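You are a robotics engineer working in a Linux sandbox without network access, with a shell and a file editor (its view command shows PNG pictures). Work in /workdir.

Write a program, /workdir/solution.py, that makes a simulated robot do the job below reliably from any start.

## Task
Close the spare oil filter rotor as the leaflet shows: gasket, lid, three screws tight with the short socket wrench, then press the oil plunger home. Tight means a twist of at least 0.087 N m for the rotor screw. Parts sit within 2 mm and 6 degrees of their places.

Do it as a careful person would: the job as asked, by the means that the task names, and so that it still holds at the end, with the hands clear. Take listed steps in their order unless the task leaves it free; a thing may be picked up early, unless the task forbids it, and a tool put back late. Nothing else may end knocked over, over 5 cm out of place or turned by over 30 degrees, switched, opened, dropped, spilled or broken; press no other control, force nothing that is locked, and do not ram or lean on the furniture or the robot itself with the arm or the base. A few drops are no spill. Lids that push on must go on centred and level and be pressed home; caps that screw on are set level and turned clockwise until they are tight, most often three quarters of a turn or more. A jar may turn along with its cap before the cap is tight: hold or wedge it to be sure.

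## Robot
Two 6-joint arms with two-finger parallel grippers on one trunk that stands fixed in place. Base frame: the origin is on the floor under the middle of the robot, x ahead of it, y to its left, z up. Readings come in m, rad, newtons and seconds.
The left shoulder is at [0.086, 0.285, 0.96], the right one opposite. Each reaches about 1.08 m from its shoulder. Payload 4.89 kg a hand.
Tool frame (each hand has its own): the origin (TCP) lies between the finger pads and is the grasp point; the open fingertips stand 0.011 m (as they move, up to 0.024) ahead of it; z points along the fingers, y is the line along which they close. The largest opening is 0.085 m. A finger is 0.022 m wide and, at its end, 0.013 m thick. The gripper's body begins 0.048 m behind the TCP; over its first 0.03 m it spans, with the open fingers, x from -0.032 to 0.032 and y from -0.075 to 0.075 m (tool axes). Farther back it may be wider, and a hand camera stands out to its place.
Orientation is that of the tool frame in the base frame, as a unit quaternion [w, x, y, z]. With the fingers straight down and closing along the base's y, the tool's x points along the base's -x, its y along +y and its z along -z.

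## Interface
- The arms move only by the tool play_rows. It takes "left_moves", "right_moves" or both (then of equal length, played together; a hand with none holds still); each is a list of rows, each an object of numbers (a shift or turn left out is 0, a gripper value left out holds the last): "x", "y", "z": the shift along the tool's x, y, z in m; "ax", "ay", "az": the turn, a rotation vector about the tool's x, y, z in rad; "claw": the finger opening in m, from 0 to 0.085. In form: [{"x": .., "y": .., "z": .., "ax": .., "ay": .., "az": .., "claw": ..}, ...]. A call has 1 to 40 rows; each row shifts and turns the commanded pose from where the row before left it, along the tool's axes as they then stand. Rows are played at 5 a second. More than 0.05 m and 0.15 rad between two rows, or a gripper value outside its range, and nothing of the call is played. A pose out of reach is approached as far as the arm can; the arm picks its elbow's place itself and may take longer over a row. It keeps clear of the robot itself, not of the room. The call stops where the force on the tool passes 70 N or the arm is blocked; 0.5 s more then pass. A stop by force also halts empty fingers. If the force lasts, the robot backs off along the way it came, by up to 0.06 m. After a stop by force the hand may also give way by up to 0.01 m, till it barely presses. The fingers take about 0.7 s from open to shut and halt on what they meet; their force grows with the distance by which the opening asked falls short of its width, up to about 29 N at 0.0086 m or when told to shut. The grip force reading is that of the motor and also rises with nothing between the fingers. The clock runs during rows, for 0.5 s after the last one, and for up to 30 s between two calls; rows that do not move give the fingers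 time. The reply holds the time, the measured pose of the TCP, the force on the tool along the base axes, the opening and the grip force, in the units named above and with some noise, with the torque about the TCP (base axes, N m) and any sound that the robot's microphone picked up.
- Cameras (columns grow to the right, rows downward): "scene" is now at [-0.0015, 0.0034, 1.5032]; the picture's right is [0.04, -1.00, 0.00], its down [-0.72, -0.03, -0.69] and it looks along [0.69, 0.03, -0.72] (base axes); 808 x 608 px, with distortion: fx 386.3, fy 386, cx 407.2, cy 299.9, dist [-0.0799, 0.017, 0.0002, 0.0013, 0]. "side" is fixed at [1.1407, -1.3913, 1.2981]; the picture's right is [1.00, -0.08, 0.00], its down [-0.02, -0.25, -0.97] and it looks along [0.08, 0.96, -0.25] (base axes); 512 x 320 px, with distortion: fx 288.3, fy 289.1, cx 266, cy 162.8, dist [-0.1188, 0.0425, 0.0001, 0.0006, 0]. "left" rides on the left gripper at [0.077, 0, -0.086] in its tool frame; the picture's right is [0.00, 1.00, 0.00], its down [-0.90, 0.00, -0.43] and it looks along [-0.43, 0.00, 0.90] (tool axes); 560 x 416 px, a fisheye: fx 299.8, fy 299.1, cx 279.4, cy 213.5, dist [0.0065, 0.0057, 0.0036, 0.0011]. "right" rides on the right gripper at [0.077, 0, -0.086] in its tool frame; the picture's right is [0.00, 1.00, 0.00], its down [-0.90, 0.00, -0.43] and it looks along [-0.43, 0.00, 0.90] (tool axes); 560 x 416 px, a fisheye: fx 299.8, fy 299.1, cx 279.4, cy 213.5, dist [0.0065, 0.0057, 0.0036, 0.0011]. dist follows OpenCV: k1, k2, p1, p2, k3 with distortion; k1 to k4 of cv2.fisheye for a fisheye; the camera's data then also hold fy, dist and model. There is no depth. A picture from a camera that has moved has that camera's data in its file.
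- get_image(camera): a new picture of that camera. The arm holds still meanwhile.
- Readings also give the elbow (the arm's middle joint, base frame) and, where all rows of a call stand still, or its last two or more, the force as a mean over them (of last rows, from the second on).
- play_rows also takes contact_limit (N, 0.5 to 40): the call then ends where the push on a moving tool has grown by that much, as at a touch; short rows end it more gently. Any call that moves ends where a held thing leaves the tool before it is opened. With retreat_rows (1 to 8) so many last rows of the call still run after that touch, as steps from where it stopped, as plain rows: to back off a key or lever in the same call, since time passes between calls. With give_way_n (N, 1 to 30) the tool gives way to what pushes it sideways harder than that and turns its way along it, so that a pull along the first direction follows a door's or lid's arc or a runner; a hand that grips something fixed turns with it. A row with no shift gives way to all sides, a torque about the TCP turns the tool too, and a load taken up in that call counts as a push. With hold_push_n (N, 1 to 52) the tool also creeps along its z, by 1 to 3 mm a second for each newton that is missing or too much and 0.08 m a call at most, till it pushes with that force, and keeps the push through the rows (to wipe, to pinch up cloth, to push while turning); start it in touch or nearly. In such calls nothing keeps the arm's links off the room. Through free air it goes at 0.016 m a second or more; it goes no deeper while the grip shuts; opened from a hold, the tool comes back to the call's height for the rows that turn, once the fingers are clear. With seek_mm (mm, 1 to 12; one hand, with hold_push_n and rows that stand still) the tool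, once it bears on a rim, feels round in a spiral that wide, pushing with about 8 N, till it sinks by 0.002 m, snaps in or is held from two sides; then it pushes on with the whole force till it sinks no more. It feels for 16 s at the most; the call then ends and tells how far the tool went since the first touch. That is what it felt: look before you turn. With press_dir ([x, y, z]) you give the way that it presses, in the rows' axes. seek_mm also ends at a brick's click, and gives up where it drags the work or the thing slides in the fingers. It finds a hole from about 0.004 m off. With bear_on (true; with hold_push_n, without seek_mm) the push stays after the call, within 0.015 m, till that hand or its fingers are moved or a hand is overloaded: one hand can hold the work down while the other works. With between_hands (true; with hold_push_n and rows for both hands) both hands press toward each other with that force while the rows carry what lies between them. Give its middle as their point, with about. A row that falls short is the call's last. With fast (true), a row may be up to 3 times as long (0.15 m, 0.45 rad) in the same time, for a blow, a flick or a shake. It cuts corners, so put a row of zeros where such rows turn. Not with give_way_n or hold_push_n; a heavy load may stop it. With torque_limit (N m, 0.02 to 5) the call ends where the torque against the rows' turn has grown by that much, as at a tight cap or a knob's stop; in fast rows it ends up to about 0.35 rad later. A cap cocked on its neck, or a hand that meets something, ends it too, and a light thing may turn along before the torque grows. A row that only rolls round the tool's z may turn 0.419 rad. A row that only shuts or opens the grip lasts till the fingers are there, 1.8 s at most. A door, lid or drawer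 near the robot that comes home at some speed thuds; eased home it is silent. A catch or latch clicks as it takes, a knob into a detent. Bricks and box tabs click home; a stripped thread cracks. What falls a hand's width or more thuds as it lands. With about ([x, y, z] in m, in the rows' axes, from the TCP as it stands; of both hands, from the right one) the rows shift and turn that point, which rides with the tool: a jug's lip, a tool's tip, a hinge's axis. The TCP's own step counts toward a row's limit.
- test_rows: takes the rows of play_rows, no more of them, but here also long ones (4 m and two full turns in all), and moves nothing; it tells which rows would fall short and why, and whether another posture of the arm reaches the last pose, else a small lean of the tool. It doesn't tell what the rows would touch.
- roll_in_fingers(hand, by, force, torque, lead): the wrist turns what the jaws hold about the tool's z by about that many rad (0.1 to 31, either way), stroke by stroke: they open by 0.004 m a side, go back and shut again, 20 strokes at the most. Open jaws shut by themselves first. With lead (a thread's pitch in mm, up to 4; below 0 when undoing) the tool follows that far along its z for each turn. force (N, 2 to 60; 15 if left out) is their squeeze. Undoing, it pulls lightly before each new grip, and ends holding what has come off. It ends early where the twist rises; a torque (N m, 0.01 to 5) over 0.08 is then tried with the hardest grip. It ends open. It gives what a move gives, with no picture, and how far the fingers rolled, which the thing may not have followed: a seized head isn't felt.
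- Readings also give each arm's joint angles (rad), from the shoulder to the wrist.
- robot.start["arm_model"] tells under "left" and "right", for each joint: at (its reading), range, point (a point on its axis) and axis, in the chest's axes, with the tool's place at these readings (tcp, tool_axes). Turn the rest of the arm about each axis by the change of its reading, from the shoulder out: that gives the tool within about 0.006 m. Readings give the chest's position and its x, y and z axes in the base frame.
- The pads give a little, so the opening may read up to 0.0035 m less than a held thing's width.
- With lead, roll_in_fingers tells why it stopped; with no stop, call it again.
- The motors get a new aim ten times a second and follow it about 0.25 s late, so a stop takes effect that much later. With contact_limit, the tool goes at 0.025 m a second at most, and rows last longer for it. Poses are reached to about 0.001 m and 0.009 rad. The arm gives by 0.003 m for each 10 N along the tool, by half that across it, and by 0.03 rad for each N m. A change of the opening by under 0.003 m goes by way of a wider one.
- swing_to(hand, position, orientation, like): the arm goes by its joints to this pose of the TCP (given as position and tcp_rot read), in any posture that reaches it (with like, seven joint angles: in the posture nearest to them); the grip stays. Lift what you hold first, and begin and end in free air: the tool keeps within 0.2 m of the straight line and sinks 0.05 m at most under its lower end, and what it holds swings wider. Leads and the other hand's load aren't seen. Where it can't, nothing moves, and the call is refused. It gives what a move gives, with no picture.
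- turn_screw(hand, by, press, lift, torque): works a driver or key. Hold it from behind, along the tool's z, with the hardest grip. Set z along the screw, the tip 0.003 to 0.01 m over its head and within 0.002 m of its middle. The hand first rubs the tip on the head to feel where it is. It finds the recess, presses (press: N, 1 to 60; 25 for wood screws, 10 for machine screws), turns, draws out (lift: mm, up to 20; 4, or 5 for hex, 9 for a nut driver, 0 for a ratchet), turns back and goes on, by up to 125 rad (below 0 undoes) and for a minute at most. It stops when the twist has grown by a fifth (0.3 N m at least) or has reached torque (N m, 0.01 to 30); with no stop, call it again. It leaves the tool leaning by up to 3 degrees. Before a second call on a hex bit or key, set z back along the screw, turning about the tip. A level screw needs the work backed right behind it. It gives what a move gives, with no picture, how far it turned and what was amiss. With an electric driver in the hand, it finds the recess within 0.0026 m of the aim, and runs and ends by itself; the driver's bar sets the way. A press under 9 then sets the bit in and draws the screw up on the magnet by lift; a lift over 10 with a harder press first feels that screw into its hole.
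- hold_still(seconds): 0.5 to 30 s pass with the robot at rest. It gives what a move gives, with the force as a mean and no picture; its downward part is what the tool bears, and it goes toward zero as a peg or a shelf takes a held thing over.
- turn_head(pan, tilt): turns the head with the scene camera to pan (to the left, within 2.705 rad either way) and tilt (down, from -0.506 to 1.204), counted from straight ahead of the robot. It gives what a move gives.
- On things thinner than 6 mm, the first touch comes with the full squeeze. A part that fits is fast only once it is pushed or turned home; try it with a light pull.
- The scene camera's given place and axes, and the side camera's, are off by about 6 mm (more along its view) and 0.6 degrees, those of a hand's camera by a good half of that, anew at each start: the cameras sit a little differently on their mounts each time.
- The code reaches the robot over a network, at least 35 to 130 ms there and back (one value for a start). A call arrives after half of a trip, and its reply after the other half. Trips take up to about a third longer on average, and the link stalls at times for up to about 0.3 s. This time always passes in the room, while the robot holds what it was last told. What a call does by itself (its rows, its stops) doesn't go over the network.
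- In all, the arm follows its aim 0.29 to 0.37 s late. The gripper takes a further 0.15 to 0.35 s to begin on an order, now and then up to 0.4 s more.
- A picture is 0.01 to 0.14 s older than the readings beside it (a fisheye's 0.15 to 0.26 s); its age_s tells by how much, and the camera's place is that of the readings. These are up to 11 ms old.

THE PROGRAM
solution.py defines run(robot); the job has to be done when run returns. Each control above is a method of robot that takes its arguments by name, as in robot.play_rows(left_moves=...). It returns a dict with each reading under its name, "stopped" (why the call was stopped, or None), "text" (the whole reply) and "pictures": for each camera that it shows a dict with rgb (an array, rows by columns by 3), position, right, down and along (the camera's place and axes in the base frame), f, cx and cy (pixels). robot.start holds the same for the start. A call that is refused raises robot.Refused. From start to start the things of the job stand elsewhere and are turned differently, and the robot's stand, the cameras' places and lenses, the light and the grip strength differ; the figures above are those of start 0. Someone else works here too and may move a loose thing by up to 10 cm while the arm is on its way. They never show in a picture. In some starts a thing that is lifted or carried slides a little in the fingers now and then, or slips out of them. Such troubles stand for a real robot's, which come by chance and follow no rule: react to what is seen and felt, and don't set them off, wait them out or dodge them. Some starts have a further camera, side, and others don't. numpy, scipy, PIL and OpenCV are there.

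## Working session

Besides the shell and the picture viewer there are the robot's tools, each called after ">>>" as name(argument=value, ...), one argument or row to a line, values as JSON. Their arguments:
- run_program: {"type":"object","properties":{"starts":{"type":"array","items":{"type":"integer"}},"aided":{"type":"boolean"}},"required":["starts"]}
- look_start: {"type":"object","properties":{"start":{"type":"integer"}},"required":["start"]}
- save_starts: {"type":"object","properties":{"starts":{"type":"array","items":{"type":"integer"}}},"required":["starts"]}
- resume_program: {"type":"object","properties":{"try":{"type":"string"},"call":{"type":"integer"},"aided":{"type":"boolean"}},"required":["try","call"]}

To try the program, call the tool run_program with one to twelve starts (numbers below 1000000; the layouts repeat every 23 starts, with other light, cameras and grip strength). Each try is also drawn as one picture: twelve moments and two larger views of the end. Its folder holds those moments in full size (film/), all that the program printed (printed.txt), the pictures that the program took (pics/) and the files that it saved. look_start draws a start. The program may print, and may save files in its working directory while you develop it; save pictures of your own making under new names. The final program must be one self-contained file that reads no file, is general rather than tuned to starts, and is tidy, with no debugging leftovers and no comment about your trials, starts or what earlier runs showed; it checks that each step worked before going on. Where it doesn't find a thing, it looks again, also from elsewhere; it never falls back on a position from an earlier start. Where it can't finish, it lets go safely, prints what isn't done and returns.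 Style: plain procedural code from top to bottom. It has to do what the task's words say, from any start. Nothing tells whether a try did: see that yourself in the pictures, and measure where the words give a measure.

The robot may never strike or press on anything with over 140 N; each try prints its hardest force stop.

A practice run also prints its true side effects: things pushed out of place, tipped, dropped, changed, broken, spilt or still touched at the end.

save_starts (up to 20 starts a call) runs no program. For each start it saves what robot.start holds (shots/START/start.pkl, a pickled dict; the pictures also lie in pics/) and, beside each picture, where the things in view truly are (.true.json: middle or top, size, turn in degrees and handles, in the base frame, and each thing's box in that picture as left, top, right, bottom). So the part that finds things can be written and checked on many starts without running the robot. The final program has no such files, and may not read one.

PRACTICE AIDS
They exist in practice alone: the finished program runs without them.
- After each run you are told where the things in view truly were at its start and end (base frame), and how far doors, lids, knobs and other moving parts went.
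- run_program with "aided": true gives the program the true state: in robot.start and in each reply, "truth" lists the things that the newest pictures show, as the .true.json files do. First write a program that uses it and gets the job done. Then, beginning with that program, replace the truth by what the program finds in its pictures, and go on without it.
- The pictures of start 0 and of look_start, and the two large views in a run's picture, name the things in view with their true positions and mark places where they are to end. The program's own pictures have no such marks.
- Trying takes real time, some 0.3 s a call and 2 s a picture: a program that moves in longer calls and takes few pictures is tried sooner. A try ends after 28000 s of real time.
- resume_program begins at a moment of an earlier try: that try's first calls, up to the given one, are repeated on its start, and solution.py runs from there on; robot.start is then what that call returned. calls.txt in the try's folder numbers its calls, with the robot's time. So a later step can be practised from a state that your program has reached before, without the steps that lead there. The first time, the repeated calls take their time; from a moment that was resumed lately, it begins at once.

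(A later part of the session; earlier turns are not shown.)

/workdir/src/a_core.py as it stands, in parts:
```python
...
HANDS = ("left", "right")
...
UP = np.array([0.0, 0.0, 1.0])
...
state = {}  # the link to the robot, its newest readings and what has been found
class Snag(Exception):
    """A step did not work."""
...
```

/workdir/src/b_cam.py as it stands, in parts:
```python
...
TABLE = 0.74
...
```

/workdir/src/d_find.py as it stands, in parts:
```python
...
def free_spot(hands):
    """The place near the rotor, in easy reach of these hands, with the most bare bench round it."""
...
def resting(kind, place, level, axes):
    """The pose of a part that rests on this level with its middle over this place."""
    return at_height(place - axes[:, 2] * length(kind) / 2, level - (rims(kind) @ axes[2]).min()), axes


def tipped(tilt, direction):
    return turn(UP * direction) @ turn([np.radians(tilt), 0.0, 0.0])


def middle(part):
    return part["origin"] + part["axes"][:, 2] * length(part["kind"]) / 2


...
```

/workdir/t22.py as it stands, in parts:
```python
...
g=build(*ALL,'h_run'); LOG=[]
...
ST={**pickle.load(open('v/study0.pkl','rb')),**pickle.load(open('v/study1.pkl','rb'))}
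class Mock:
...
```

```bash
cd /workdir; cat src/e_plan.py src/g_wrench.py src/h_run.py
```

```text
# ---------------------------------------------------------------- planning a grip

# A seat is a pose that a part may be given. A hold is the tool's place and axes in the axes of a part.
# A grip is a hold with the fingers' opening before and after they shut, what speaks against it, and
# its use: to "fit" the part as it is held, to "pass on" to the other hand, or to "set aside".

# Grips on the head of an upright part: the two openings, the fingertips' height over the part's foot,
# how far a ledge under the fingertips reaches, and the pitches and shifts on the pad that may be used.
HEAD_GRIPS = {
    "gasket": (0.085, 0.074, -0.0034, 0.0, (0.0,), (0.0,)),
    "lid": (0.036, 0.0204, 0.0128, 0.011, (0.0, 0.25, -0.25), (0.0,)),
    "screw": (0.02, 0.008, 0.0107, 0.0035, (0.0, 0.25, -0.25, 0.5, -0.5), (0.0, 0.005, -0.005)),
    "plunger": (0.026, 0.0146, 0.014, 0.005, (0.0, 0.25, -0.25, 0.5, -0.5), (0.0, 0.004, -0.004)),
    "wrench": (0.03, 0.0088, 0.057, 0.0, (0.0,), (0.0,)),
}
# Grips on the stem of a fallen part: the two openings, the place of the pads' edge along its axis,
# and how far the ledge next to that edge reaches.
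STEM_GRIPS = {
    "lid": (0.054, 0.0394, 0.004, 0.0),
    "screw": (0.016, 0.005, 0.0073, 0.0046),
    "plunger": (0.02, 0.009, 0.0088, 0.0058),
    "wrench": (0.026, 0.008, 0.05, 0.0),
}


def tool_at(origin, axes, grip):
    return origin + axes @ grip["hold"][0], axes @ grip["hold"][1]


def hold_of(origin, axes, position, frame):
    return (position - origin) @ axes, axes.T @ frame


def lever_of(grip):
    """The part's origin in tool axes."""
    return -grip["hold"][0] @ grip["hold"][1]


def standoff(grip):
    """How far back from a hold the fingertips are well clear of the part."""
    position, frame = grip["hold"]
    return 0.043 - ((rims(grip["kind"]) - position) @ frame[:, 2]).min()


def lowest_tip(position, axes, width):
    """Height of the fingertips' lowest corner."""
    return position[2] + fingertips(width) * axes[2, 2] - np.abs(axes[2, :2]) @ [0.011, width / 2 + 0.013]


def head_grip(kind, yaw, pitch=0.0, shift=0.0):
    wide, width, height, ledge, _, _ = HEAD_GRIPS[kind]
    frame = attitude(yaw, pitch)
    position = UP * (height + ledge * abs(np.tan(pitch))) - frame @ [shift, 0.0, fingertips(width)]
    holes_hidden = abs(wrap(yaw, THIRDS[1])) if kind == "lid" else 0.0
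    return dict(kind=kind, use="fit", hold=(position, frame), wide=wide, width=width, rest=np.eye(3),
                cost=0.012 * abs(pitch) + 0.4 * abs(shift) + 0.004 * holes_hidden)


def head_grips(part):
    """Grips on an upright part, with the fingertips no lower than the bench."""
    kind = part["kind"]
    yaws = np.arange(0, 2 * np.pi, np.pi if kind == "wrench" else np.pi / 12)
    for yaw, pitch, shift in itertools.product(yaws, *HEAD_GRIPS[kind][4:]):
        grip = head_grip(kind, yaw, pitch, shift)
        lift = max(TABLE - lowest_tip(*tool_at(part["origin"], part["axes"], grip), grip["width"]), 0.0)
        yield dict(grip, hold=(grip["hold"][0] + lift * UP, grip["hold"][1]), cost=grip["cost"] + 2 * lift)


def stem_grips(part):
    """Grips on a lying or upturned part that leave its head free for the other hand."""
    kind, origin, axes = part["kind"], part["origin"], part["axes"]
    wide, width, edge, ledge = STEM_GRIPS[kind]
    rise = axes[2, 2]
    if rise < -0.7:
        holds = [((edge - fingertips(width)) * UP, turn(UP * yaw)) for yaw in np.arange(12) * np.pi / 6]
    else:
        way = unit(at_height(axes[:, 2], 0.0))
        corner = origin + edge * axes[:, 2] - ledge * abs(rise) * way
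        corner[2] = max(corner[2] - 0.004, surface(part)[:, 2].min() + 0.001)
        position = corner - 0.011 * way + fingertips(width) * UP
        holds = [hold_of(origin, axes, position, attitude(bearing(side * way)))
                 for side in ((1, -1) if rise < 0.2 else (1,))]
    for hold in holds:
        yield dict(kind=kind, use="pass on", hold=hold, wide=wide, width=width, rest=axes, cost=0.0)


def pinches(part):
    """Grips on a small part from any side, only good for carrying it to where there is more room."""
    kind, origin, axes = part["kind"], part["origin"], part["axes"]
    points, head = surface(part), origin + 0.7 * length(kind) * axes[:, 2]
    for yaw, pitch, shift in itertools.product(np.arange(24) * np.pi / 12, (0.0, 0.2, -0.2, 0.45, -0.45),
                                               (0.0, 0.007, -0.007)):
        frame = attitude(yaw, pitch)
        across = (points - head) @ frame[:, 1]
        position = head + frame @ [shift, (across.min() + across.max()) / 2, 0.0]
        position += frame[:, 2] * (points[:, 2].min() + 0.001 - lowest_tip(position, frame, 0.0)) / frame[2, 2]
        depth = (position - head) @ frame[:, 2] + fingertips(0.0)
        askew = abs(np.sin(2 * np.arccos(np.clip(axes[:, 2] @ frame[:, 1], -1, 1))))
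        if depth > 0.0:
            yield dict(kind=kind, use="set aside", hold=hold_of(origin, axes, position, frame),
                       wide=np.ptp(across) + 0.008, width=0.006, rest=axes,
                       cost=0.011 + 0.003 * askew + 0.3 * abs(shift) + 2 * max(0.003 - depth, 0.0))


def grips_for(part):
    if "stray" not in part:
        yield from stem_grips(part) if fallen(part) else head_grips(part)
    if part["kind"] in SMALL:
        yield from pinches(part)


def obstacles(place, without):
    """Points on all that stands near this place, save one part."""
    heights, distance = state["heights"], gap(BENCH, place)
    tops = BENCH + UP * heights[..., None]
    wide = (BENCH + UP * ndimage.maximum_filter(heights, 3)[..., None])[::3, ::3]
    points = [tops[(distance < 0.06) & (heights > TABLE)],
              wide[(np.abs(distance[::3, ::3] - 0.14) < 0.08) & (wide[..., 2] > TABLE)]]
    beside = ndimage.minimum_filter(heights, 3)
    for z in np.arange(TABLE + 0.006, 0.84, 0.006):
        points.append(BENCH[(distance < 0.06) & (heights > z) & (beside < z)] + UP * z)
    points += [surface(part) for part in state["parts"] if part is not without
               and gap(part["origin"], place) < 0.22]
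    return np.vstack(points + [place - UP])


def clearance(points, position, axes, grip):
    """How near the hand comes to any of the points on its way along the fingers to this pose."""
    local = np.float32((points - position) @ axes)
    local[:, 1] = np.abs(local[:, 1])
    boxes = np.float32(np.vstack([hand_boxes(grip["wide"]), hand_boxes(grip["width"])[:1]]))
    boxes[:, 0, 2] = -1.0
    outside = np.maximum(boxes[:, None, 0] - local, local - boxes[:, None, 1])
    return float((np.linalg.norm(np.maximum(outside, 0), axis=-1) + np.minimum(outside.max(-1), 0)).min())


def wrist_turn(hand, position, axes):
    return abs(split(hand, position, axes)[0] - arm_heading(hand, position))


def best_seat(hand, part, grip, seats):
    """A seat that this hand reaches with room to spare; the groups of seats are tried in order."""
    for group in seats:
        points, options = obstacles(group[0][0], part), []
        for seat in group:
            tool = tool_at(*seat, grip)
            room = clearance(points, *tool, grip)
            if room > 0.0:
                options.append((min(room, 0.012) - 0.0005 * wrist_turn(hand, *tool), seat, tool))
        for _, seat, (position, axes) in sorted(options, key=lambda option: -option[0]):
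            if reachable(hand, position + 0.02 * UP, axes):
                return seat
    return None


def serves(hand, part, grip, seats):
    """Whether a part that is taken with this grip can go on to one of the seats."""
    if not seats or grip["use"] == "set aside":
        return True
    if grip["use"] == "pass on":
        hand, grip = OTHER[hand], head_grip(part["kind"], 0.0)
    return best_seat(hand, part, grip, seats) is not None


def plan_grip(part, seats):
    """The hand and the grip that leave the most room and let the part reach a seat, with their merit."""
    points, options = obstacles(middle(part), part), []
    for grip in grips_for(part):
        position, axes = tool_at(part["origin"], part["axes"], grip)
        room = clearance(points, position, axes, grip)
        failures = sum(abs(axes[:, 1] @ closing) > 0.92 for closing in misses_at(part))
        for hand in HANDS:
            stretch = gap(position, state["arms"][hand]["point"][0])
            if room > -0.002 and axes[2, 2] < -0.8 and stretch < 1.1:
                awkward = 0.0004 * wrist_turn(hand, position, axes) + 0.003 * stretch
                options.append((min(room, 0.012) - grip["cost"] - 0.006 * failures - awkward, hand, grip))
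    for merit, hand, grip in sorted(options, key=lambda option: -option[0]):
        if reachable(hand, *tool_at(part["origin"], part["axes"], grip)) and serves(hand, part, grip, seats):
            note("plan", part["kind"], hand, grip["use"], "room", round(1e3 * clearance(points, *tool_at(part["origin"], part["axes"], grip), grip), 1), "tool", *tool_at(part["origin"], part["axes"], grip)[1].T[[0, 2]].round(2), quiet=True)  #D
            return merit, hand, grip
    return -np.inf, None, None


def seats_at(origin, axes, count):
    """The same seat, turned about the upright in this many ways."""
    return [(origin, turn(UP * 2 * np.pi * k / count) @ axes) for k in range(count)]


def seats_on_rotor(place, z, count):
    return seats_at(at_height(place, z), state["rotor"][1], count)


# ---------------------------------------------------------------- the wrench

STROKE = np.radians(300)  # five flats of the screw's head
TIGHT = 0.15  # N m; well above the 0.087 asked for, as the reading is noisy


def twist(hand):
    """The torque with which the screw resists a clockwise turn."""
    return float(state["now"][hand + "_wrist_torque"] @ pose_in(hand)[1][:, 2])


def steady_twist(hand):
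    readings = []
    for _ in range(4):
        order("hold_still", seconds=0.5)
        readings.append(twist(hand))
    return np.mean(readings)


def spin(hand, angle, **limits):
    """Turns the held wrench clockwise about its own axis while pressing it on the screw."""
    (origin, axes), grip = pose_in(hand), state["held"][hand]
    turns = np.linspace(0.0, -angle, int(abs(angle) / 0.145) + 2)
    rows = rows_through([tool_at(origin, axes @ turn(UP * each), grip) for each in turns])
    return play(hand, rows + [{}], hold_push_n=6, **limits)


def stance(hand, top):
    """The wrench's axes at the start of a stroke; it leans only if the arm would not reach."""
    grip = state["held"][hand]
    upright = turn(UP * (arm_heading(hand, top) + STROKE / 2 - bearing(-grip["hold"][1][:, 0])))
    inward = unit(at_height(state["arms"][hand]["point"][0] - top, 0.0))
    for lean in np.arange(0.0, 0.16, 0.008):
        axes = turn(lean * np.cross(UP, inward)) @ upright
        if all(reachable(hand, *tool_at(top + 0.009 * UP, axes @ turn(-UP * STROKE * share), grip))
               for share in (0.0, 0.5, 1.0)):
            return axes
    raise Snag("a screw is out of the wrench's reach")


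def wind_back(hand, axes):
    """Lifts the socket off the screw and rolls the wrist back to the start of a stroke."""
    position, frame = pose(hand)
    angle = split(hand, position, axes @ state["held"][hand]["hold"][1])[0] - split(hand, position, frame)[0]
    count = int(abs(angle) / 0.41) + 1
    play(hand, [{"z": -0.006}] * 2 + [{}] + [{"az": float(-angle / count)}] * count)


def draw_tight(hand):
    """Turns on in small steps, as far as the wrist allows; returns whether the screw is tight."""
    tight = False
    for _ in range(10):
        if tight or split(hand, *pose(hand))[0] - arm_heading(hand, pose(hand)[0]) < -2.75:
            break
        spin(hand, 0.14)
        first = twist(hand)  #D
        tight = twist(hand) > TIGHT - 0.02 and steady_twist(hand) > TIGHT
        note("torque", round(first, 2), round(twist(hand), 2), state["now"][hand + "_joint angles"][6], tight, quiet=True)  #D
    for _ in range(4):
        spin(hand, -0.07)
        if twist(hand) < 0.06:
            break
    return tight


def run_down(hand, screw):
    """Turns one screw stroke by stroke; returns whether it got tight."""
    top = screw["origin"] + 0.0157 * UP
    axes = stance(hand, top)
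    travel(hand, *drawn_in(hand, *tool_at(top + 0.02 * UP, axes, state["held"][hand])))
    tight = False
    for _ in range(10):
        aim(hand, top + 0.008 * axes[:, 2], axes)
        play(hand, [{}] * 5, hold_push_n=6)
        height = pose_in(hand)[0][2] - top[2]
        if not -0.011 < height < 0.003:
            note("wrench height", (pose_in(hand)[0] - top) * 1e3)  #D
            break
        tight = spin(hand, STROKE, torque_limit=0.15) and draw_tight(hand)
        note("stroke", round(height * 1e3, 1), (pose_in(hand)[0] - top) * 1e3, np.array(state["now"][hand + "_wrist_torque"]), tight, quiet=True)  #D
        if tight:
            break
        wind_back(hand, axes)
    back_off(hand, 0.015)
    return tight


def tighten_screws():
    hand = pick_up("wrench", [])
    inspect(hand)
    for screw in fitted("screw"):
        for _ in range(5):
            screw["tight"] = screw.get("tight") or run_down(hand, screw)
            if screw["tight"]:
                break
            inspect(hand)
        else:
            raise Snag("a screw did not get tight")


def put_wrench_back():
    hand = pick_up("wrench", [])
    origin, axes = state["block"]
    views = views_around(origin)
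    mouth, _, fit = match(views, LOOKS["block"], [(at_height(origin, BLOCK_TOP), axes)], 0.008, 0.0003)
    note("mouth", (mouth - origin) * 1e3, fit)  #D
    seats = seats_at(at_height(mouth if fit > 0.3 else origin, BLOCK_FLOOR), axes, 2)
    seat = insert(hand, [seats[:1], seats[1:]])
    wrench = release(hand, seat)
    hub, _, fit = match(wrench["views"], LOOKS["wrench hub"], [seat], 0.008, 0.0003)
    note("hub", (hub - seat[0]) * 1e3, fit)  #D
    if fit < 0.75 * LEAST_FIT["wrench"]:
        raise Snag("the wrench does not stand in its block")
    record(wrench)


# ---------------------------------------------------------------- the job

STEPS = (
    (study_bench, "finding the rotor and its parts"),
    (fit_gasket, "laying the gasket"),
    (fit_lid, "fitting the lid"),
    (fit_screws, "setting the screws in"),
    (tighten_screws, "tightening the screws"),
    (put_wrench_back, "putting the wrench back"),
    (fit_plunger, "pressing the plunger home"),
)


def recover():
    """Takes stock after a snag: a part that has left the fingers will be looked for again."""
    order("hold_still", seconds=1.0)
    for hand in HANDS:
        if hand in state["held"] and not holding(hand):
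            let_go(hand)
        if hand not in state["held"]:
            play(hand, [{"claw": min(opening(hand) + 0.006, 0.085)}])
        withdraw(hand)


def attempt(step, count):
    """Runs a step, and again after each snag; returns whether it worked."""
    for index in range(count):
        try:
            state["again"] = index > 0
            if state["again"]:
                recover()
            dump(step.__name__)  #D
            step()
            note("done", step.__name__)  #D
            return True
        except (Snag, state["robot"].Refused) as snag:
            print("Snag:", snag)
            note("SNAG", step.__name__, str(snag)[:90])  #D
    return False


def clear_away():
    """Sets down on the bench whatever is still held, and takes both hands away."""
    for hand in list(state["held"]):
        set_aside(hand)
    for hand in HANDS:
        withdraw(hand)
    move_both({hand: parked(hand) for hand in HANDS})


def run(robot):
    state.update(robot=robot, now=dict(robot.start), arms=robot.start["arm_model"], held={}, misses=[],
                 mount={hand: np.zeros(6) for hand in HANDS})
    state["last seen"] = {}
    for index, (step, _) in enumerate(STEPS):
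        if not attempt(step, 10):
            print("Not done:", ", ".join(words for _, words in STEPS[index:]))
            break
    else:
        print("The rotor is closed.")
    attempt(clear_away, 3)
```

```bash
cd /workdir; cat src/f_steps.py
```

```text
# ---------------------------------------------------------------- holding a part

def forget(part):
    state["parts"] = [other for other in state["parts"] if other is not part]
    state["last seen"][part["kind"]] = middle(part)


def loose(kind):
    """The known parts of a kind that are not fitted yet; looks for one if there is none."""
    parts = [part for part in state["parts"] if part["kind"] == kind and not part.get("fitted")]
    return parts or [search(kind, state["last seen"].get(kind))]


def pose_in(hand):
    """The pose of the part that a hand holds."""
    (position, frame), grip = pose(hand), state["held"][hand]
    return position + frame @ lever_of(grip), frame @ grip["hold"][1].T


def note_pose(hand, origin, axes):
    state["held"][hand]["hold"] = hold_of(origin, axes, *pose(hand))


def holding(hand):
    return hand in state["held"] and opening(hand) > state["held"][hand]["width"] - 0.003


def check_hold(hand):
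    if not holding(hand):
        raise Snag(f"the {state['held'][hand]['kind']} has left the fingers")


def give_up_grip(hand, why):
    """Ends a try in which the grip proved of no use; the next try will take the part anew."""
    state["held"][hand]["use"] = "set aside"
    raise Snag(f"the {state['held'][hand]['kind']} {why}")


def shut_on(hand, part, grip):
    settle(hand, *tool_at(part["origin"], part["axes"], grip), tolerance=(0.0006, 0.0008, 0.0003))
    play(hand, [{"claw": grip["width"] - 0.005 if part["kind"] == "gasket" else 0.0}])
    note("shut", part["kind"], round(opening(hand) * 1e3, 1), (pose(hand)[0] - tool_at(part["origin"], part["axes"], grip)[0]) @ pose(hand)[1] * 1e3)  #D
    part["felt"] = opening(hand)


def onto_flats(hand, screw, grip):
    """A screw pivots in a grip across the corners of its head, so this takes it by the flats instead."""
    points, options = obstacles(middle(screw), None), []
    for twelfth in turn(np.outer([1, -1], UP * np.pi / 6)):
        turned = dict(grip, hold=(twelfth @ grip["hold"][0], twelfth @ grip["hold"][1]), wide=0.015)
        tool = tool_at(screw["origin"], screw["axes"], turned)
        options.append((clearance(points, *tool, turned) if reachable(hand, *tool) else -1.0, turned))
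    room, turned = max(options, key=lambda option: option[0])
    if room < -0.001:
        return grip
    play(hand, [{"claw": turned["wide"]}])
    shut_on(hand, screw, turned)
    return dict(turned, wide=grip["wide"])


def grasp(hand, part, grip):
    """Closes in on a part along the fingers and shuts them; returns whether they hold it."""
    position, axes = tool_at(part["origin"], part["axes"], grip)
    move(hand, position - (standoff(grip) - 0.006) * axes[:, 2], axes)
    if feel(hand, position - 0.001 * axes[:, 2] - pose(hand)[0], 0.002, 4.0):
        note("blocked", part["kind"], (pose(hand)[0] - position) * 1e3)  #D
        return False
    shut_on(hand, part, grip)
    if (part["kind"], grip["use"]) == ("screw", "fit") and 0.0086 < opening(hand) < 0.0098:
        grip = onto_flats(hand, part, grip)
    if not -0.003 < opening(hand) - grip["width"] < (0.02 if grip["use"] == "set aside" else 0.0018):
        play(hand, [{"claw": grip["wide"]}])
        return False
    position, axes = tool_at(part["origin"], part["axes"], grip)
    shift = (pose(hand)[0] - position) @ axes * [1, 0, 1]
    state["held"][hand] = dict(grip, hold=(grip["hold"][0] + grip["hold"][1] @ shift, grip["hold"][1]))
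    return True


def let_go(hand):
    """Opens the fingers; returns the part, which is taken to stay where it is."""
    origin, axes = pose_in(hand)
    grip = state["held"].pop(hand)
    state["last seen"][grip["kind"]] = origin
    play(hand, [{"claw": grip["wide"]}])
    return dict(kind=grip["kind"], origin=origin, axes=axes)


def inspect(hand):
    """The other hand's camera measures how a part really sits in the fingers."""
    observer, kind = OTHER[hand], state["held"][hand]["kind"]
    frame, plane = tilted(hand, 0.0), tilted(observer, SIDE[observer] * np.pi / 2)
    spot, half = at_height(free_spot(HANDS), 0.92), length(kind) / 2
    position = spot - frame @ (lever_of(state["held"][hand]) + half * state["held"][hand]["hold"][1][2])
    travel(hand, position - 0.08 * frame[:, 2], frame)
    move(observer, spot - plane @ [0.055, 0.0, 0.05 + half], plane, claw=0.0)
    backdrop = look(observer)
    move(hand, position, frame)
    view = silhouette(look(observer), backdrop)
    blank_out(view, hand)
    origin, axes = pose_in(hand)
    pivot = pose(hand)[0] + 0.016 * frame[:, 2]
    for slack, span, grain in ((0.6, 0.01, 0.0005), (0.09, 0.002, 0.0003), (0.018, 0.001, 0.0002)):
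        turns = turn(np.linspace(-slack, slack, 15)[:, None] * frame[:, 1])
        poses = [(pivot + each @ (origin - pivot), each @ axes) for each in turns]
        origin, axes, fit = match([view], [(LIGHT, SOLIDS[kind])], poses, span, grain, plane)
    note("inspect", kind, (origin - pose_in(hand)[0]) @ pose(hand)[1] * 1e3, np.degrees(rotation_vector(axes @ pose_in(hand)[1].T) @ pose(hand)[1])[1], round(fit, 2))  #D
    check(dict(kind=kind, origin=origin, axes=axes), "inspected")  #D
    if fit > 0.15:
        note_pose(hand, origin, axes)
    back_off(observer, 0.08)
    check_hold(hand)


def offer(hand):
    """Turns the head of the held part toward the other hand."""
    headward = state["held"][hand]["hold"][1][2]
    if headward[2] > 0.7:
        frame = turn(0.6 * SIDE[hand] * UP) @ tilted(hand, SIDE[hand] * np.pi / 2, np.pi / 2)
        move(hand, at_height(pose(hand)[0], 1.0), frame)
    else:
        frames = [tilted(hand, yaw) for yaw in (np.pi / 2, -np.pi / 2)]
        move(hand, pose(hand)[0], max(frames, key=lambda frame: frame[2] @ headward))


def hand_over(giver):
    """Stands up a part that is held by its stem: the other hand takes it by its head."""
    taker, kind = OTHER[giver], state["held"][giver]["kind"]
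    inspect(giver)
    offer(giver)
    origin, axes = pose_in(giver)
    grips = [head_grip(kind, yaw) for yaw in np.arange(0, 2 * np.pi, np.pi if kind == "wrench" else np.pi / 6)]
    away = pose(giver)[1][:, 2] + [-0.2, 0.0, 0.2]
    grip = max(grips, key=lambda grip: axes @ grip["hold"][1][:, 0] @ away)
    move(taker, *tool_at(origin + (standoff(grip) + 0.04) * axes[:, 2], axes, grip), claw=grip["wide"])
    if not grasp(taker, dict(kind=kind, origin=origin, axes=axes), grip):
        back_off(taker, standoff(grip) + 0.04)
        give_up_grip(giver, "was not passed on")
    let_go(giver)
    back_off(giver, 0.08)
    note("handed over", opening(taker))  #D
    inspect(taker)
    return taker


# ---------------------------------------------------------------- setting down

# For each part's hole: its depth, the height under which the part is surely in it, and the force of a touch.
HOLES = {"lid": (0.004, 0.002, 2.5), "screw": (0.0047, 0.0027, 2.5), "plunger": (0.01, 0.005, 10.0),
         "wrench": (0.036, 0.016, 5.0)}
OFFSETS = lattice(*[np.arange(-0.003, 0.0031, 0.00025)] * 2, [0.0])[:, :, 0]


def measure_disc_in(hand):
    """Measures how the gasket or the lid is shifted and turned in the fingers."""
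    kind, (origin, axes) = state["held"][hand]["kind"], pose_in(hand)
    found, turned, fit = fit_disc([look(hand)], kind, origin, 0.008, axes, 0.3)
    note("in hand", kind, (found - origin) @ pose(hand)[1] * 1e3, np.degrees(rotation_vector(turned @ axes.T)[2]), round(fit, 3))  #D
    check(dict(kind=kind, origin=found, axes=turned), "in hand")  #D
    if fit > LEAST_FIT[kind]:
        note_pose(hand, found, turned)


def carry(hand, seats, height):
    """Brings the held part to this height over the best of the seats; returns that seat."""
    grip = state["held"][hand]
    seat = best_seat(hand, None, grip, seats)
    if seat is None:
        give_up_grip(hand, "cannot be brought to its place")
    travel(hand, *tool_at(seat[0] + height * UP, seat[1], grip))
    check_hold(hand)
    if grip["kind"] in DISCS and grip["use"] == "fit":
        measure_disc_in(hand)
    return seat


def aim(hand, origin, axes):
    """Brings the held part exactly to this pose."""
    grip = state["held"][hand]
    settle(hand, *tool_at(origin, axes, grip), lever_of(grip), (0.0005, 0.0005, 0.001))


def lower(hand, height, force=2.5):
    """Lowers the held part till it touches or its foot is at this height; returns the foot's height."""
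    feel(hand, UP * (height - pose_in(hand)[0][2]), 0.001, force)
    return pose_in(hand)[0][2]


def set_aside(hand):
    """Puts the held part down where the bench has the most room."""
    kind, rest = state["held"][hand]["kind"], state["held"][hand]["rest"]
    origin, _ = resting(kind, free_spot([hand]), TABLE, rest)
    carry(hand, [seats_at(origin, rest, 12)], 0.02)
    lower(hand, origin[2] - 0.004)
    let_go(hand)
    withdraw(hand)
    note("set aside", kind, origin)  #D


def feel_in(hand, seat):
    """Seeks a hole by light touches, each where it is likeliest; returns whether the held part went in."""
    depth, inside, force = HOLES[state["held"][hand]["kind"]]
    height, odds = pose_in(hand)[0][2], np.exp(-(gap(OFFSETS, 0.0) / 0.0013) ** 2)
    for _ in range(7):
        offset = OFFSETS.reshape(-1, 3)[ndimage.gaussian_filter(odds, 2).argmax()]
        aim(hand, at_height(seat[0] + offset, height), seat[1])
        proud = lower(hand, seat[0][2] - 0.002, force) - seat[0][2]
        note("touch", state["held"][hand]["kind"], offset[:2] * 1e3, (pose_in(hand)[0] - seat[0]) * 1e3)  #D
        check_hold(hand)
        if proud < inside:
            return True
        if proud > 1.1 * depth + 0.001:
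            break
        odds *= 1 - 0.9 * (gap(seat[0] + OFFSETS, pose_in(hand)[0]) < 0.0007)
        height = seat[0][2] + proud + 0.003
    position, axes = pose(hand)
    move(hand, position + 0.02 * UP, axes)
    return False


def insert(hand, seats):
    """Puts the held part into the hole at one of the seats; returns that seat."""
    for index in range(3):
        if index:
            inspect(hand)
        seat = carry(hand, seats, HOLES[state["held"][hand]["kind"]][0] + 0.018)
        if feel_in(hand, seat):
            return seat
    give_up_grip(hand, "did not go into its hole")


def release(hand, seat):
    """Lets go of a part in its seat; returns the part with a picture of it."""
    distance = standoff(state["held"][hand])
    part = dict(let_go(hand), origin=seat[0], axes=seat[1])
    back_off(hand, distance + 0.005)
    return dict(part, views=[look(hand)])


def record(part):
    forget(part)
    state["parts"].append(dict(part, fitted=True))
    check(part, "set")  #D


# ---------------------------------------------------------------- picking up

def still_there(part, view):
    """Checks a part's place in a close picture and makes it more exact."""
    kind, origin, axes = part["kind"], part["origin"], part["axes"]
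    layers = LOOKS["wrench hub"] if kind == "wrench" and not fallen(part) else look_of(part)
    seen, _, fit = match([view], layers, [(origin, axes)], 0.005, 0.0003)
    note("still_there", kind, (seen - origin)[:2] * 1e3, round(fit, 2), quiet=True)  #D
    if fit < 0.75 * LEAST_FIT[kind] or gap(seen, origin) > 0.0025:
        return False
    spin = 0.005 if kind in DISCS else 0.04 if kind in SMALL and fallen(part) else 0.0
    steps = [(0.0, spin * UP)] if spin else []
    part["origin"], part["axes"], _ = polish([view] + part["views"][:2], layers, origin, axes, steps, 0.0003)
    return True


def take(hand, part, grip):
    """Tries one grip on a part; where that fails, it finds out how the part lies now."""
    kind, (position, axes) = part["kind"], tool_at(part["origin"], part["axes"], grip)
    travel(hand, position - standoff(grip) * axes[:, 2], axes, claw=grip["wide"])
    seen = still_there(part, look(hand))
    check(part, "before")  #D
    forget(part)
    if seen and grasp(hand, part, grip):
        withdraw(hand)
    elif kind in SMALL and grip["use"] == "fit" and abs(part.pop("felt", 0.0) - STEM_GRIPS[kind][1]) < 0.001:
        back_off(hand)
        state["parts"].append(dict(part, origin=2 * middle(part) - part["origin"], axes=part["axes"] @ DOWN))
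    else:
        state["misses"].append((middle(part), seen * axes[:, 1]))
        search(kind, middle(part))


def pick_up(kind, seats):
    """Takes a part of this kind so that it can go to one of the seats; returns the hand."""
    for _ in range(8):
        for hand, grip in list(state["held"].items()):
            if grip["kind"] == kind and grip["use"] != "set aside":
                return hand if grip["use"] == "fit" else hand_over(hand)
            set_aside(hand)
        plans = [(*plan_grip(part, seats), part) for part in loose(kind)]
        _, hand, grip, part = max(plans, key=lambda plan: plan[0])
        if hand is None:
            forget(part)
            state["misses"].append((middle(part), np.zeros(3)))
            raise Snag(f"the {kind} is out of reach")
        take(hand, part, grip)
    raise Snag(f"the {kind} could not be picked up")


# ---------------------------------------------------------------- gasket and lid

def as_laid(part):
    """The gasket or lid on the rotor as its pictures show it, and the shift and turn that it lacks."""
    kind, (centre, holes) = part["kind"], state["rotor"]
    origin, axes, fit = fit_disc(part["views"], kind, part["origin"], 0.012)
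    spin = wrap(bearing(holes[:, 0]) - bearing(axes[:, 0]), THIRDS[1])
    note("laid", kind, (origin - centre)[:2] * 1e3, round(-np.degrees(spin), 2), round(fit, 2))  #D
    check(dict(kind=kind, origin=origin, axes=axes), "laid")  #D
    if fit < LEAST_FIT[kind]:
        raise Snag(f"the {kind} does not lie on the rotor")
    return dict(part, origin=origin, axes=axes), at_height(centre - origin, 0.0), spin


def in_line(shift, spin):
    return gap(shift, 0.0) < 0.0015 and abs(spin) < 0.028


def line_up(hand, gasket):
    """Slides the gasket on the rotor under the fingertips till its holes are in line."""
    for _ in range(5):
        gasket, shift, spin = as_laid(gasket)
        if in_line(shift, spin):
            return record(gasket)
        ahead = arm_heading(hand, gasket["origin"])
        frame = attitude(ahead + wrap(bearing(shift) - ahead, np.pi))
        move(hand, gasket["origin"] + (fingertips(0.044) + 0.0135) * UP, frame, claw=0.044)
        feel(hand, -0.016 * UP, 0.001, 2.5)
        here = pose(hand)[0]
        path = [(here + share * shift, turn(share * spin * UP) @ frame) for share in np.linspace(0, 1, 13)]
        play(hand, [{}] * 3 + rows_through(path) + [{}], hold_push_n=5)
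        back_off(hand)
        gasket.update(origin=state["rotor"][0], views=[look(hand)])
    raise Snag("the gasket does not lie in its place")


def line_up_again(hand, gasket):
    """Takes a fresh look at a gasket that is known to be on the rotor, and lines it up."""
    forget(gasket)
    travel(hand, *drawn_in(hand, gasket["origin"] + 0.06 * UP, attitude(0.0)), claw=0.085)
    line_up(hand, dict(gasket, views=[look(hand)]))


def fit_gasket():
    centre = state["rotor"][0]
    if not state["held"] and gap(loose("gasket")[0]["origin"], centre) < 0.026:
        return line_up_again(nearest_hand(centre), loose("gasket")[0])
    seats = [seats_on_rotor(centre, FACE + 0.0065, 3)]
    hand = pick_up("gasket", seats)
    origin, axes = carry(hand, seats, 0.018)
    aim(hand, origin + 0.01 * UP, axes)
    aim(hand, at_height(origin, lower(hand, origin[2])), axes)
    line_up(hand, release(hand, (centre, axes)))


def fit_lid():
    if not fitted("gasket"):
        fit_gasket()
    seats = [seats_on_rotor(state["rotor"][0], FACE - 0.004, 3)]
    hand = pick_up("lid", seats)
    if state["again"]:
        line_up_again(OTHER[hand], fitted("gasket")[0])
    lid, shift, spin = as_laid(release(hand, insert(hand, seats)))
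    if not in_line(shift, spin):
        state["parts"].append(lid)
        raise Snag("the lid's holes are not in line")
    record(lid)


# ---------------------------------------------------------------- screws and plunger

def empty_holes():
    """The bolt holes without a screw, the farthest first."""
    holes = sorted(holes_of(*state["rotor"]), key=lambda hole: -hole[0])
    return [hole for hole in holes if all(gap(hole, screw["origin"]) > 0.01 for screw in fitted("screw"))]


def note_screw_in(hole, views):
    """Records the screw in this hole, if the views show one standing upright in it."""
    origin, axes, fit = match(views, LOOKS["screw"], [(hole, np.eye(3))], 0.003, 0.0003)
    bare = match(views, LOOKS["hole"], [(at_height(hole, LID_TOP), np.eye(3))], 0.002, 0.0003)[2]
    note("in hole?", (origin - hole)[:2] * 1e3, round(fit, 2), round(bare, 2))  #D
    if fit > LEAST_FIT["screw"] and bare < 1.8 * fit and gap(origin, hole) < 0.0013:
        record(dict(kind="screw", origin=hole, axes=axes))


def fit_screws():
    if state["again"] and not state["held"]:
        views = views_around(state["rotor"][0])
        for hole in empty_holes():
            note_screw_in(hole, views)
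    while empty_holes():
        seats = [seats_on_rotor(hole, FACE, 24) for hole in empty_holes()]
        hand = pick_up("screw", seats)
        screw = release(hand, insert(hand, seats))
        note_screw_in(screw["origin"], screw["views"])
        if len(empty_holes()) == len(seats):
            raise Snag("a screw does not stand in its hole")
        note("screw done")  #D


def fit_plunger():
    seats = [seats_on_rotor(state["rotor"][0], FACE + 0.01, 24)]
    hand = pick_up("plunger", seats)
    seat = insert(hand, seats)
    note("plunger down", (pose_in(hand)[0] - seat[0]) * 1e3)  #D
    plunger = release(hand, seat)
    state["parts"].append(plunger)
    top = seat[0] + length("plunger") * UP
    move(hand, top + (fingertips(0.0) + 0.015) * UP, attitude(split(hand, *pose(hand))[0]), claw=0.0)
    touched = feel(hand, -0.019 * UP, 0.002, 4.0)
    if touched:
        play(hand, [{}] * 8, hold_push_n=20)
    proud = pose(hand)[0][2] - fingertips(0.0) - top[2]
    note("plunger pressed", touched, proud * 1e3)  #D
    back_off(hand)
    snapshot(hand, "plunger set")  #D
    if not touched or abs(proud) > 0.002:
        plunger["origin"] = seat[0] + max(proud, 0.0) * UP
        raise Snag("the plunger is not home")
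    record(plunger)
```

```bash
cd /workdir; cat src/x_debug.py src/x_res.py src/x_drop.py; cat off.py; cat t22.py; cat v/edit1.py; cat lg.sh sc.sh
```

```text
# ---------------------------------------------------------------- development aids
import pickle, time, traceback
np.set_printoptions(precision=4, suppress=True, linewidth=250)
DBG = dict(calls=0, n=0, t0=time.time(), truth=[], pics=[])
NAMES = {'gasket': 'rotor gasket', 'lid': 'rotor lid', 'screw': 'rotor screw', 'plunger': 'oil plunger', 'wrench': 'short socket wrench'}
def fmt(x):
    if isinstance(x, np.ndarray): return str(np.round(x, 4 if np.abs(x).max(initial=0) < 1.2 and x.shape == (3,) and x[2] > 0.7 and x[0] > 0.5 else 2).tolist()).replace(' ', '')
    return str(round(float(x), 4)) if isinstance(x, (float, np.floating)) else str(x)
def note(*a, quiet=False):
    line = f"[c{DBG['calls']} p{DBG['n']}] " + ' '.join(map(fmt, a))
    open('log.txt', 'a').write(f"{state['now'].get('clock', 0):.0f}s/{time.time() - DBG['t0']:.0f} " + line + '\n')
    if not quiet and VERBOSE: _print(line)
VERBOSE = False
_print = print
def print(*a):
    if a[0] != 'Snag:': _print(*a)
class Quit(Exception): pass
LIMIT = 1350
_order = order
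def order(control, **arguments):
    DBG['calls'] += 1
    if state['now'].get('clock', 0) > LIMIT: raise Quit('time')
    reply = _order(control, **arguments)
    if reply.get('stopped'): note('stopped', reply['stopped'][:110], quiet=True)
    if 'sound' in reply['text'] or 'heard' in reply['text']: note('sound', [l for l in reply['text'].split('\n') if 'sound' in l or 'heard' in l], quiet=True)
    if control == 'get_image':
        h = arguments['camera']; pic = dict(reply['pictures'][h]); pic['png'] = cv2.imencode('.png', pic.pop('rgb'))[1]
        DBG['truth'] = reply.get('truth') or []; DBG['n'] += 1
        held = {k: dict(kind=v['kind'], hold=v['hold']) for k, v in state['held'].items()}
        with open('pics.pkl', 'ab') as f:
            pickle.dump(dict(pic=pic, hand=h, pose=pose(h), opening=opening(h), truth=DBG['truth'], poses={k: pose(k) for k in HANDS}, held=held, call=DBG['calls']), f)
    return reply
def snapshot(hand, tag):
    order('get_image', camera=hand); note('snapshot', tag, quiet=True)
    if hand in state['held']: check(dict(kind=state['held'][hand]['kind'], origin=pose_in(hand)[0], axes=pose_in(hand)[1]), 'held')
def check(part, tag):
    T = [t for t in DBG['truth'] if t['name'] == NAMES[part['kind']]]
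    if not T: return note('check', part['kind'], tag, 'no truth', quiet=True)
    c = middle(part); t = min(T, key=lambda t: np.linalg.norm(c - t['centre']))
    note('check', part['kind'], tag, 'truth-est', (t['centre'] - c) * 1e3, 'tilt', t['tilt'], 'yaw', t['yaw'], round(np.degrees(bearing(part['axes'][:, 0])), 1), np.array(t['centre']), quiet=True)
_look = look
def look(hand):
    view = _look(hand); view['index'] = DBG['n'] - 1 + DBG.get('base', 0); return view
def dump(tag):
    import zlib
    keep = {k: v for k, v in state.items() if k not in ('robot', 'now', 'parts')}
    keep['parts'] = [dict(p, views=[v['index'] for v in p.get('views', [])[:2]]) for p in state.get('parts', [])]
    keep['chest'] = state['now']['chest position']
    open(f"state_{DBG['calls']:04d}_{tag}.z", 'wb').write(zlib.compress(pickle.dumps(keep)))
    if tag == 'fit_gasket': note('rotor', state['rotor'][0], np.degrees(bearing(state['rotor'][1][:, 0])), [(p['kind'][0], round(p['fit'], 2)) for p in state['parts']])
_search = search
def search(kind, near=None):
    try: part = _search(kind, near)
    except Snag:
        note('truth', [(np.array(t['centre']), t['tilt'], t['yaw']) for t in DBG['truth'] if t['name'] == NAMES[kind]]); raise Quit('lost ' + kind)
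    check(part, 'found'); return part
_run = run
def run(robot):
    try: _run(robot)
    except Quit as q: note('QUIT', str(q)); print('QUIT', q)
    except Exception: note('CRASH', traceback.format_exc()); print(traceback.format_exc()[-400:])
    note('end'); print(sum('SNAG' in l for l in open('log.txt')), 'snags')


def entries(path):
    out = []
    with open(path, 'rb') as f:
        while True:
            try: out.append(pickle.load(f))
            except EOFError: return out
class Replay:
    def get_image(self, camera):
        v = self.v; p, R = v['pose']; q = Rotation.from_matrix(R).as_quat(); h = v['hand']
        return {'pictures': {h: dict(v['pic'], rgb=cv2.imdecode(v['pic']['png'], 1))}, h + '_position': p, h + '_tcp_rot': [q[3], *q[:3]], h + '_gripper_width': v['opening']}
def restore(robot, folder, call):
    """State as dumped at this call of an earlier try."""
    import zlib, glob
    global order
    state.update(pickle.loads(zlib.decompress(open(glob.glob(f'/workdir/runs/{folder}/state_{call:04d}_*.z')[0], 'rb').read())))
    E = entries(f'/workdir/runs/{folder}/pics.pkl'); keep, order = order, _order
    state.update(robot=Replay(), now={})
    for p in state['parts']:
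        views = []
        for i in p['views']:
            if i < len(E): state['robot'].v = E[i]; views.append(dict(_look(E[i]['hand']), index=i))
        p['views'] = views
    for held in state['held'].values():
        held['grip'] = GRIPS[held['kind']] if held['grip'] == GRIPS[held['kind']] else STEM_GRIPS[held['kind']]
    order = keep; DBG['calls'] = call; DBG['base'] = 10000
    state.update(robot=robot, now=dict(robot.start)); state['now'].setdefault('chest position', state['chest'])
def go_on(first):
    names = [s.__name__ for s, _ in STEPS]
    for step, words in STEPS[names.index(first):]:
        if not attempt(step, 5): print('Not done:', words); break
    attempt(clear_away, 3)


def run(robot):
    state.update(robot=robot, now=dict(robot.start), arms=robot.start["arm_model"], held={}, mount={hand: np.zeros(6) for hand in HANDS})
    state["last seen"] = {}
    rng = np.random.default_rng(int(robot.start['pictures']['scene']['rgb'].sum()) % 100000)
    attempt(study_bench, 2); dump('studied')
    group = rng.random() < 0.5
    def drop(kind, top):
        try:
            hand = pick_up(kind, [])
            goal = (at_height(state['rotor'][0] + (0.028 * heading(rng.choice(THIRDS)) if kind in ('screw', 'wrench') else 0), 0.935), pose(hand)[1])
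            f = rng.random() * top
            goal = (pose(hand)[0] + f * (goal[0] - pose(hand)[0]), goal[1])
            move(hand, *goal)
            wide = state['held'][hand]['grip'][0]; state['held'].pop(hand)
            w = rng.normal(size=2) * 0.004
            play(hand, [{'claw': wide, 'x': w[0], 'y': w[1]}] + [{'x': w[0], 'y': w[1]}] * 3 + [{}] * 8)
            n = DBG['n']; views = views_around(goal[0]); state['last seen'][kind] = goal[0]
            known = [middle(p) for p in state['parts']]
            T = [t for t in DBG['truth'] if t['name'] == NAMES[kind]]
            T = [t for t in T if all(np.linalg.norm(k - t['centre']) > 0.004 for k in known + seen)]
            seen.extend(np.array(t['centre']) for t in T)
            note('DROP', kind, n, 'from', ((goal[0] - state['rotor'][0])[:2] * 1e3).round(), 'to', *[(fmt(((t['centre'] - state['rotor'][0])[:2] * 1e3).round()), t['centre'][2], t['tilt']) for t in T])
            dump('drop_' + kind)
            return views, goal[0], T
        except (Snag, robot.Refused, Quit) as s:
            note('SNAG', kind, str(s)[:80])
            try: recover()
            except Snag: pass
            return None, None, None
    seen = []
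    if group:
        attempt(fit_gasket, 3); attempt(fit_lid, 3)
    else:
        for kind in ('gasket', 'lid'):
            for k in range(3):
                views, at, T = drop(kind, 1.0 if k else 0.8)
                if not T or T[0]['tilt'] > 12: break
                found = find(kind, views, 1, region=gap(BENCH, at) < 0.14)
                if not found: break
                state['parts'] += found
    for kind in ('screw', 'screw', 'screw', 'plunger', 'wrench'):
        drop(kind, 1.0 if group else 0.6)
    note('survey', DBG['n']); survey(); dump('end')
import sys,pickle,time,warnings,numpy as np,cv2,glob
import dset
from dset import mosaic,label
from scipy.spatial.transform import Rotation
def build(*parts):
    g={}
    src=''.join(open(f'src/{p}.py').read() for p in parts)
    open('v/_off.py','w').write(src)
    exec(compile(src,'v/_off.py','exec'),g); return g
class Fake:
    def get_image(self,camera):
        v=self.v; p,R=v['pose']; q=Rotation.from_matrix(R).as_quat(); h=v['hand']
        return {'pictures':{h:v['pic']},h+'_position':p,h+'_tcp_rot':[q[3],*q[:3]],h+'_gripper_width':v['opening']}
def setup(g,s):
    st=pickle.load(open(f'shots/{s%40}/start.pkl','rb'))
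    g['state'].clear(); g['state'].update(robot=Fake(),now=st,arms=st['arm_model'],mount={h:np.zeros(6) for h in('left','right')})
def view(g,v):
    if 'rgb' not in v['pic']: v['pic']['rgb']=cv2.imdecode(v['pic']['png'],1)
    g['state']['robot'].v=v; return g['look'](v['hand'])
def truth(d,name,keys=None):
    out=[]
    for k,v in d.items():
        if isinstance(v,dict) and (keys is None or k.startswith(keys)):
            for t in v['truth']:
                if t['name']==name and not any(np.linalg.norm(np.array(t['centre'])-u['centre'])<0.003 for u in out): out.append(t)
    return out
def crop(g,v,c,half=20,k=7,outl=(),gain=110):
    uv=g['project'](v,np.array(c)); M=np.array([[-k,0,k*(half+uv[0])],[0,-k,k*(half+uv[1])]])
    im=cv2.warpAffine(np.nan_to_num(v['colour']),M,(2*half*k,2*half*k),flags=cv2.INTER_CUBIC)
    im=np.clip(np.clip(im,0,9)**0.8*gain*1.3,0,255).astype(np.uint8)
    for layers,o,A,col in outl:
        for _,shape in layers:
            for pts,ink in shape:
                q=g['project'](v,o+pts@A.T)@M[:,:2].T+M[:,2]
                cv2.polylines(im,[cv2.convexHull(np.rint(q*16).astype(np.int32))],True,col,1,cv2.LINE_AA,4)
    return im
def entries(run):
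    out=[]
    with open(f'runs/{run}/pics.pkl','rb') as f:
        while True:
            try: out.append(pickle.load(f))
            except EOFError: return out
def load_state(g,run,name='state_study_bench.pkl'):
    setup(g,int(run.split('start')[1])); g['state'].update(pickle.load(open(f'runs/{run}/{name}','rb'))); g['note']=lambda *a,**k:None
ALL=('a_core','b_cam','c_match','d_find','e_plan','f_steps','g_wrench')
from off import *
import sys,traceback
np.set_printoptions(precision=3,suppress=True,linewidth=200)
g=build(*ALL,'h_run'); LOG=[]
for n in ('note','check','snapshot','dump'): g[n]=lambda *a,**k: LOG.append(a)
globals().update({k:v for k,v in g.items() if not k.startswith('__')})
ST={**pickle.load(open('v/study0.pkl','rb')),**pickle.load(open('v/study1.pkl','rb'))}
class Mock:
    class Refused(Exception): pass
    def __init__(s): s.t=0; s.bad=[]; s.strokes=0
    def hold_still(s,seconds): s.t+=seconds+.5; return dict(stopped=None)
    def play_rows(s,**k):
        out=dict(stopped=None)
        for h in HANDS:
            rows=k.get(h+'_moves')
            if rows is None: continue
            assert 1<=len(rows)<=40,len(rows)
            p,R=pose(h)
            for r in rows:
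                d=np.array([r.get(a,0) for a in 'xyz']); w=np.array([r.get('a'+a,0) for a in 'xyz'])
                assert np.linalg.norm(d)<=0.05 and (np.linalg.norm(w)<=0.15 or set(r)=={'az'} and abs(w[2])<0.419),r
                p=p+R@d; R=R@turn(w)
                if 'claw' in r:
                    fr=sys._getframe(3); out[h+'_gripper_width']=fr.f_locals['width'] if fr.f_code.co_name=='grasp' and r['claw']<fr.f_locals['width'] else r['claw']
            q=Rotation.from_matrix(R).as_quat(); out[h+'_position']=p; out[h+'_tcp_rot']=[q[3],*q[:3]]
            if not reachable(h,p,R) and 'draw_tight' not in [f.name for f in traceback.extract_stack()]: s.bad.append((h[0],[f.name for f in traceback.extract_stack()][-6:-3],p.round(2).tolist()))
            out[h+'_wrist_torque']=np.array([0,0,0.2])
        s.t+=0.2*len(k.get("left_moves") or k["right_moves"])+0.7; h="left" if "left_moves" in k else "right"
        if k.get('hold_push_n')==6 and len(k[h+'_moves'])==5: out[h+'_position']=p-0.008*UP
        if 'torque_limit' in k: out['stopped']='torque'
        if sys._getframe(4).f_code.co_name=='fit_plunger' and k.get('contact_limit')==4.0: out['stopped']='touch'; out[h+'_position']=p+0.004*UP
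        return out
g['look']=lambda h:dict(hand=h); g['blank_out']=g['silhouette']=lambda *a:None
g['match']=lambda views,layers,poses,*a:(*poses[len(poses)//2 if len(poses)>9 else 0],0.3 if layers is LOOKS['hole'] else 0.6)
g['fit_disc']=lambda views,kind,place,span,axes,h=0:(place,axes,0.6)
g['views_around']=lambda p:[]
for s in map(int,sys.argv[2:]) if len(sys.argv)>2 else range(23):
    setup(g,s); state.update(ST[s],held={},robot=Mock()); state['now']=dict(state['now']); state['last seen']={}; t=time.time()
    for p in state['parts']:
        p['views']=[]
        if sys.argv[1]=='lie' and p['kind'] in('screw','plunger'):
            p['origin'],p['axes']=resting(p['kind'],middle(p),p['origin'][2],np.random.choice([70,101]) if p['kind']=='screw' else 90,np.random.rand()*7)
    res=[attempt(step,1) for step,_ in STEPS[1:]]+[attempt(clear_away,1)]
    print(s,''.join('+' if r else '-' for r in res),round(state['robot'].t),round(time.time()-t,1),[(free_spot(h)-state['rotor'][0])[:2].round(2).tolist() for h in (HANDS,['left'],['right'])],state['robot'].bad[:2],len(state['robot'].bad))
import re
def sub(f, a, b):
    s = open(f'src/{f}.py').read(); assert s.count(a) == 1, (f, a, s.count(a)); open(f'src/{f}.py', 'w').write(s.replace(a, b))
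def fn(f, name, new):
    s = open(f'src/{f}.py').read(); m = re.search(rf'^def {name}\(.*?(?=^\S|\Z)', s.replace('\n)', '\n '), re.S | re.M)
    m = re.compile(rf'^def {name}\(.*\n(?:(?:[ \t].*)?\n)*', re.M).search(s); assert m, name
    old = m.group(0); tail = old[len(old.rstrip('\n')):]
    open(f'src/{f}.py', 'w').write(s[:m.start()] + (new.strip('\n') + tail if new else '') + s[m.end():])
#!/bin/bash
# lg.sh dir [grep-v pattern]
grep -v "candidate\| settle \|snapshot\|force on the tool changed" runs/$1/log.txt | grep -v "${2:-XXXX}" | sed 's/truth-est/d/; s/stopped stopped in/stop/; s/; the commanded.*//; s/^\([0-9]*\)s\/[0-9]* \[\(c[0-9]*\) \(p[0-9]*\)\]/\1 \2\3/' | cut -c1-130
#!/bin/bash
# sc.sh run from to [n] [extra grep-v]
./lg.sh $1 "plan \|torque\|stroke\| set d\|inspected\|${5:-XXX}" | sed -n "/$2/,/$3/p" | cut -d' ' -f2- | sed 's/ screw//; s/check //; s/still_there/ST/; s/ fit_screws//' | cut -c1-100 | awk '{k=$0; sub(/^[^ ]* /,"",k); if (k!=last) print; last=k}' | head -${4:-45}
```

```bash
cd /workdir; cp -r src v/src_030a; python3 - <<'E'
s=open('t22.py').read()
s=s.replace("""fr=sys._getframe(3); out[h+'_gripper_width']=fr.f_locals['width'] if fr.f_code.co_name=='grasp' and r['claw']<fr.f_locals['width'] else r['claw']""",
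"""fr=sys._getframe(3); out[h+'_gripper_width']=fr.f_locals['grip']['width'] if fr.f_code.co_name=='shut_on' else r['claw']""")
s=s.replace("state.update(ST[s],held={},robot=Mock())","state.update(ST[s],held={},robot=Mock(),misses=[]); w=[p for p in state['parts'] if p['kind']=='wrench'][0]; state['block']=w['origin'],w['axes']")
s=s.replace("""p['origin'],p['axes']=resting(p['kind'],middle(p),p['origin'][2],np.random.choice([70,101]) if p['kind']=='screw' else 90,np.random.rand()*7)""",
"""p['origin'],p['axes']=resting(p['kind'],middle(p),p['origin'][2],tipped(np.random.choice([71,100]) if p['kind']=='screw' else 90,np.random.rand()*7))
        if sys.argv[1]=='flip' and p['kind'] in('screw','plunger','lid'):
            p['origin'],p['axes']=resting(p['kind'],middle(p),p['origin'][2],tipped(180,np.random.rand()*7))
        if sys.argv[1]=='wlie' and p['kind']=='wrench':
            state['heights']=state['heights'].copy(); keep=state['parts']; 
            p['origin'],p['axes']=resting(p['kind'],free_spot(HANDS),TABLE,tipped(90,np.random.rand()*7))""")
s=s.replace("g['views_around']=lambda p:[]","""g['views_around']=lambda p:[]
LAST={}
_let=g['let_go']
def let(hand):
    p=_let(hand)
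    if sys._getframe(1).f_code.co_name=='set_aside': LAST[p['kind']]=dict(p,views=[]); LOG.append(('ASIDE',p['kind']))
    return p
g['let_go']=let
def srch(kind,near=None):
    if kind not in LAST: raise Snag('no '+kind)
    p=LAST.pop(kind); p['origin']=p['origin']+0.004*UP; state['parts'].append(p); return p
g['search']=srch""")
s=s.replace("state['robot'].bad[:2],len(state['robot'].bad))","state['robot'].bad[:2],len(state['robot'].bad),sum(l[0]=='ASIDE' for l in LOG),'asides'); LOG.clear()")
s=s.replace("[(free_spot(h)-state['rotor'][0])[:2].round(2).tolist() for h in (HANDS,['left'],['right'])],","")
open('t22.py','w').write(s)
E
timeout 550 python3 t22.py up 0 1 7 16 2>&1 | tail -20
```

```text
Traceback (most recent call last):
  File "/workdir/t22.py", line 59, in <module>
    res=[attempt(step,1) for step,_ in STEPS[1:]]+[attempt(clear_away,1)]
         ~~~~~~~^^^^^^^^
  File "v/_off.py", line 1673, in attempt
    step()
    ~~~~^^
  File "v/_off.py", line 1454, in fit_gasket
    line_up(hand, release(hand, (centre, axes)))
    ~~~~~~~^^^^^^^^^^^^^^^^^^^^^^^^^^^^^^^^^^^^^
  File "v/_off.py", line 1423, in line_up
    gasket, shift, spin = as_laid(gasket)
                          ~~~~~~~^^^^^^^^
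  File "v/_off.py", line 1407, in as_laid
    origin, axes, fit = fit_disc(part["views"], kind, part["origin"], 0.012)
                        ~~~~~~~~^^^^^^^^^^^^^^^^^^^^^^^^^^^^^^^^^^^^^^^^^^^^
TypeError: <lambda>() missing 1 required positional argument: 'axes'
```

```bash
cd /workdir; sed -i "s/^g\['fit_disc'\]=.*/g['fit_disc']=lambda views,kind,place,span,axes=None,h=0:(place,state['rotor'][1] if axes is None else axes,0.6)/" t22.py
timeout 550 python3 t22.py up 0 1 7 16 2>&1 | tail -20
```

```text
0 +++++++ 313 14.2 [] 0 0 asides
1 +++++++ 312 8.7 [] 0 0 asides
7 +++++++ 310 13.8 [] 0 0 asides
16 +++++++ 312 15.9 [('r', ['run_down', 'back_off', 'move'], [0.77, 0.14, 0.9])] 1 0 asides
```

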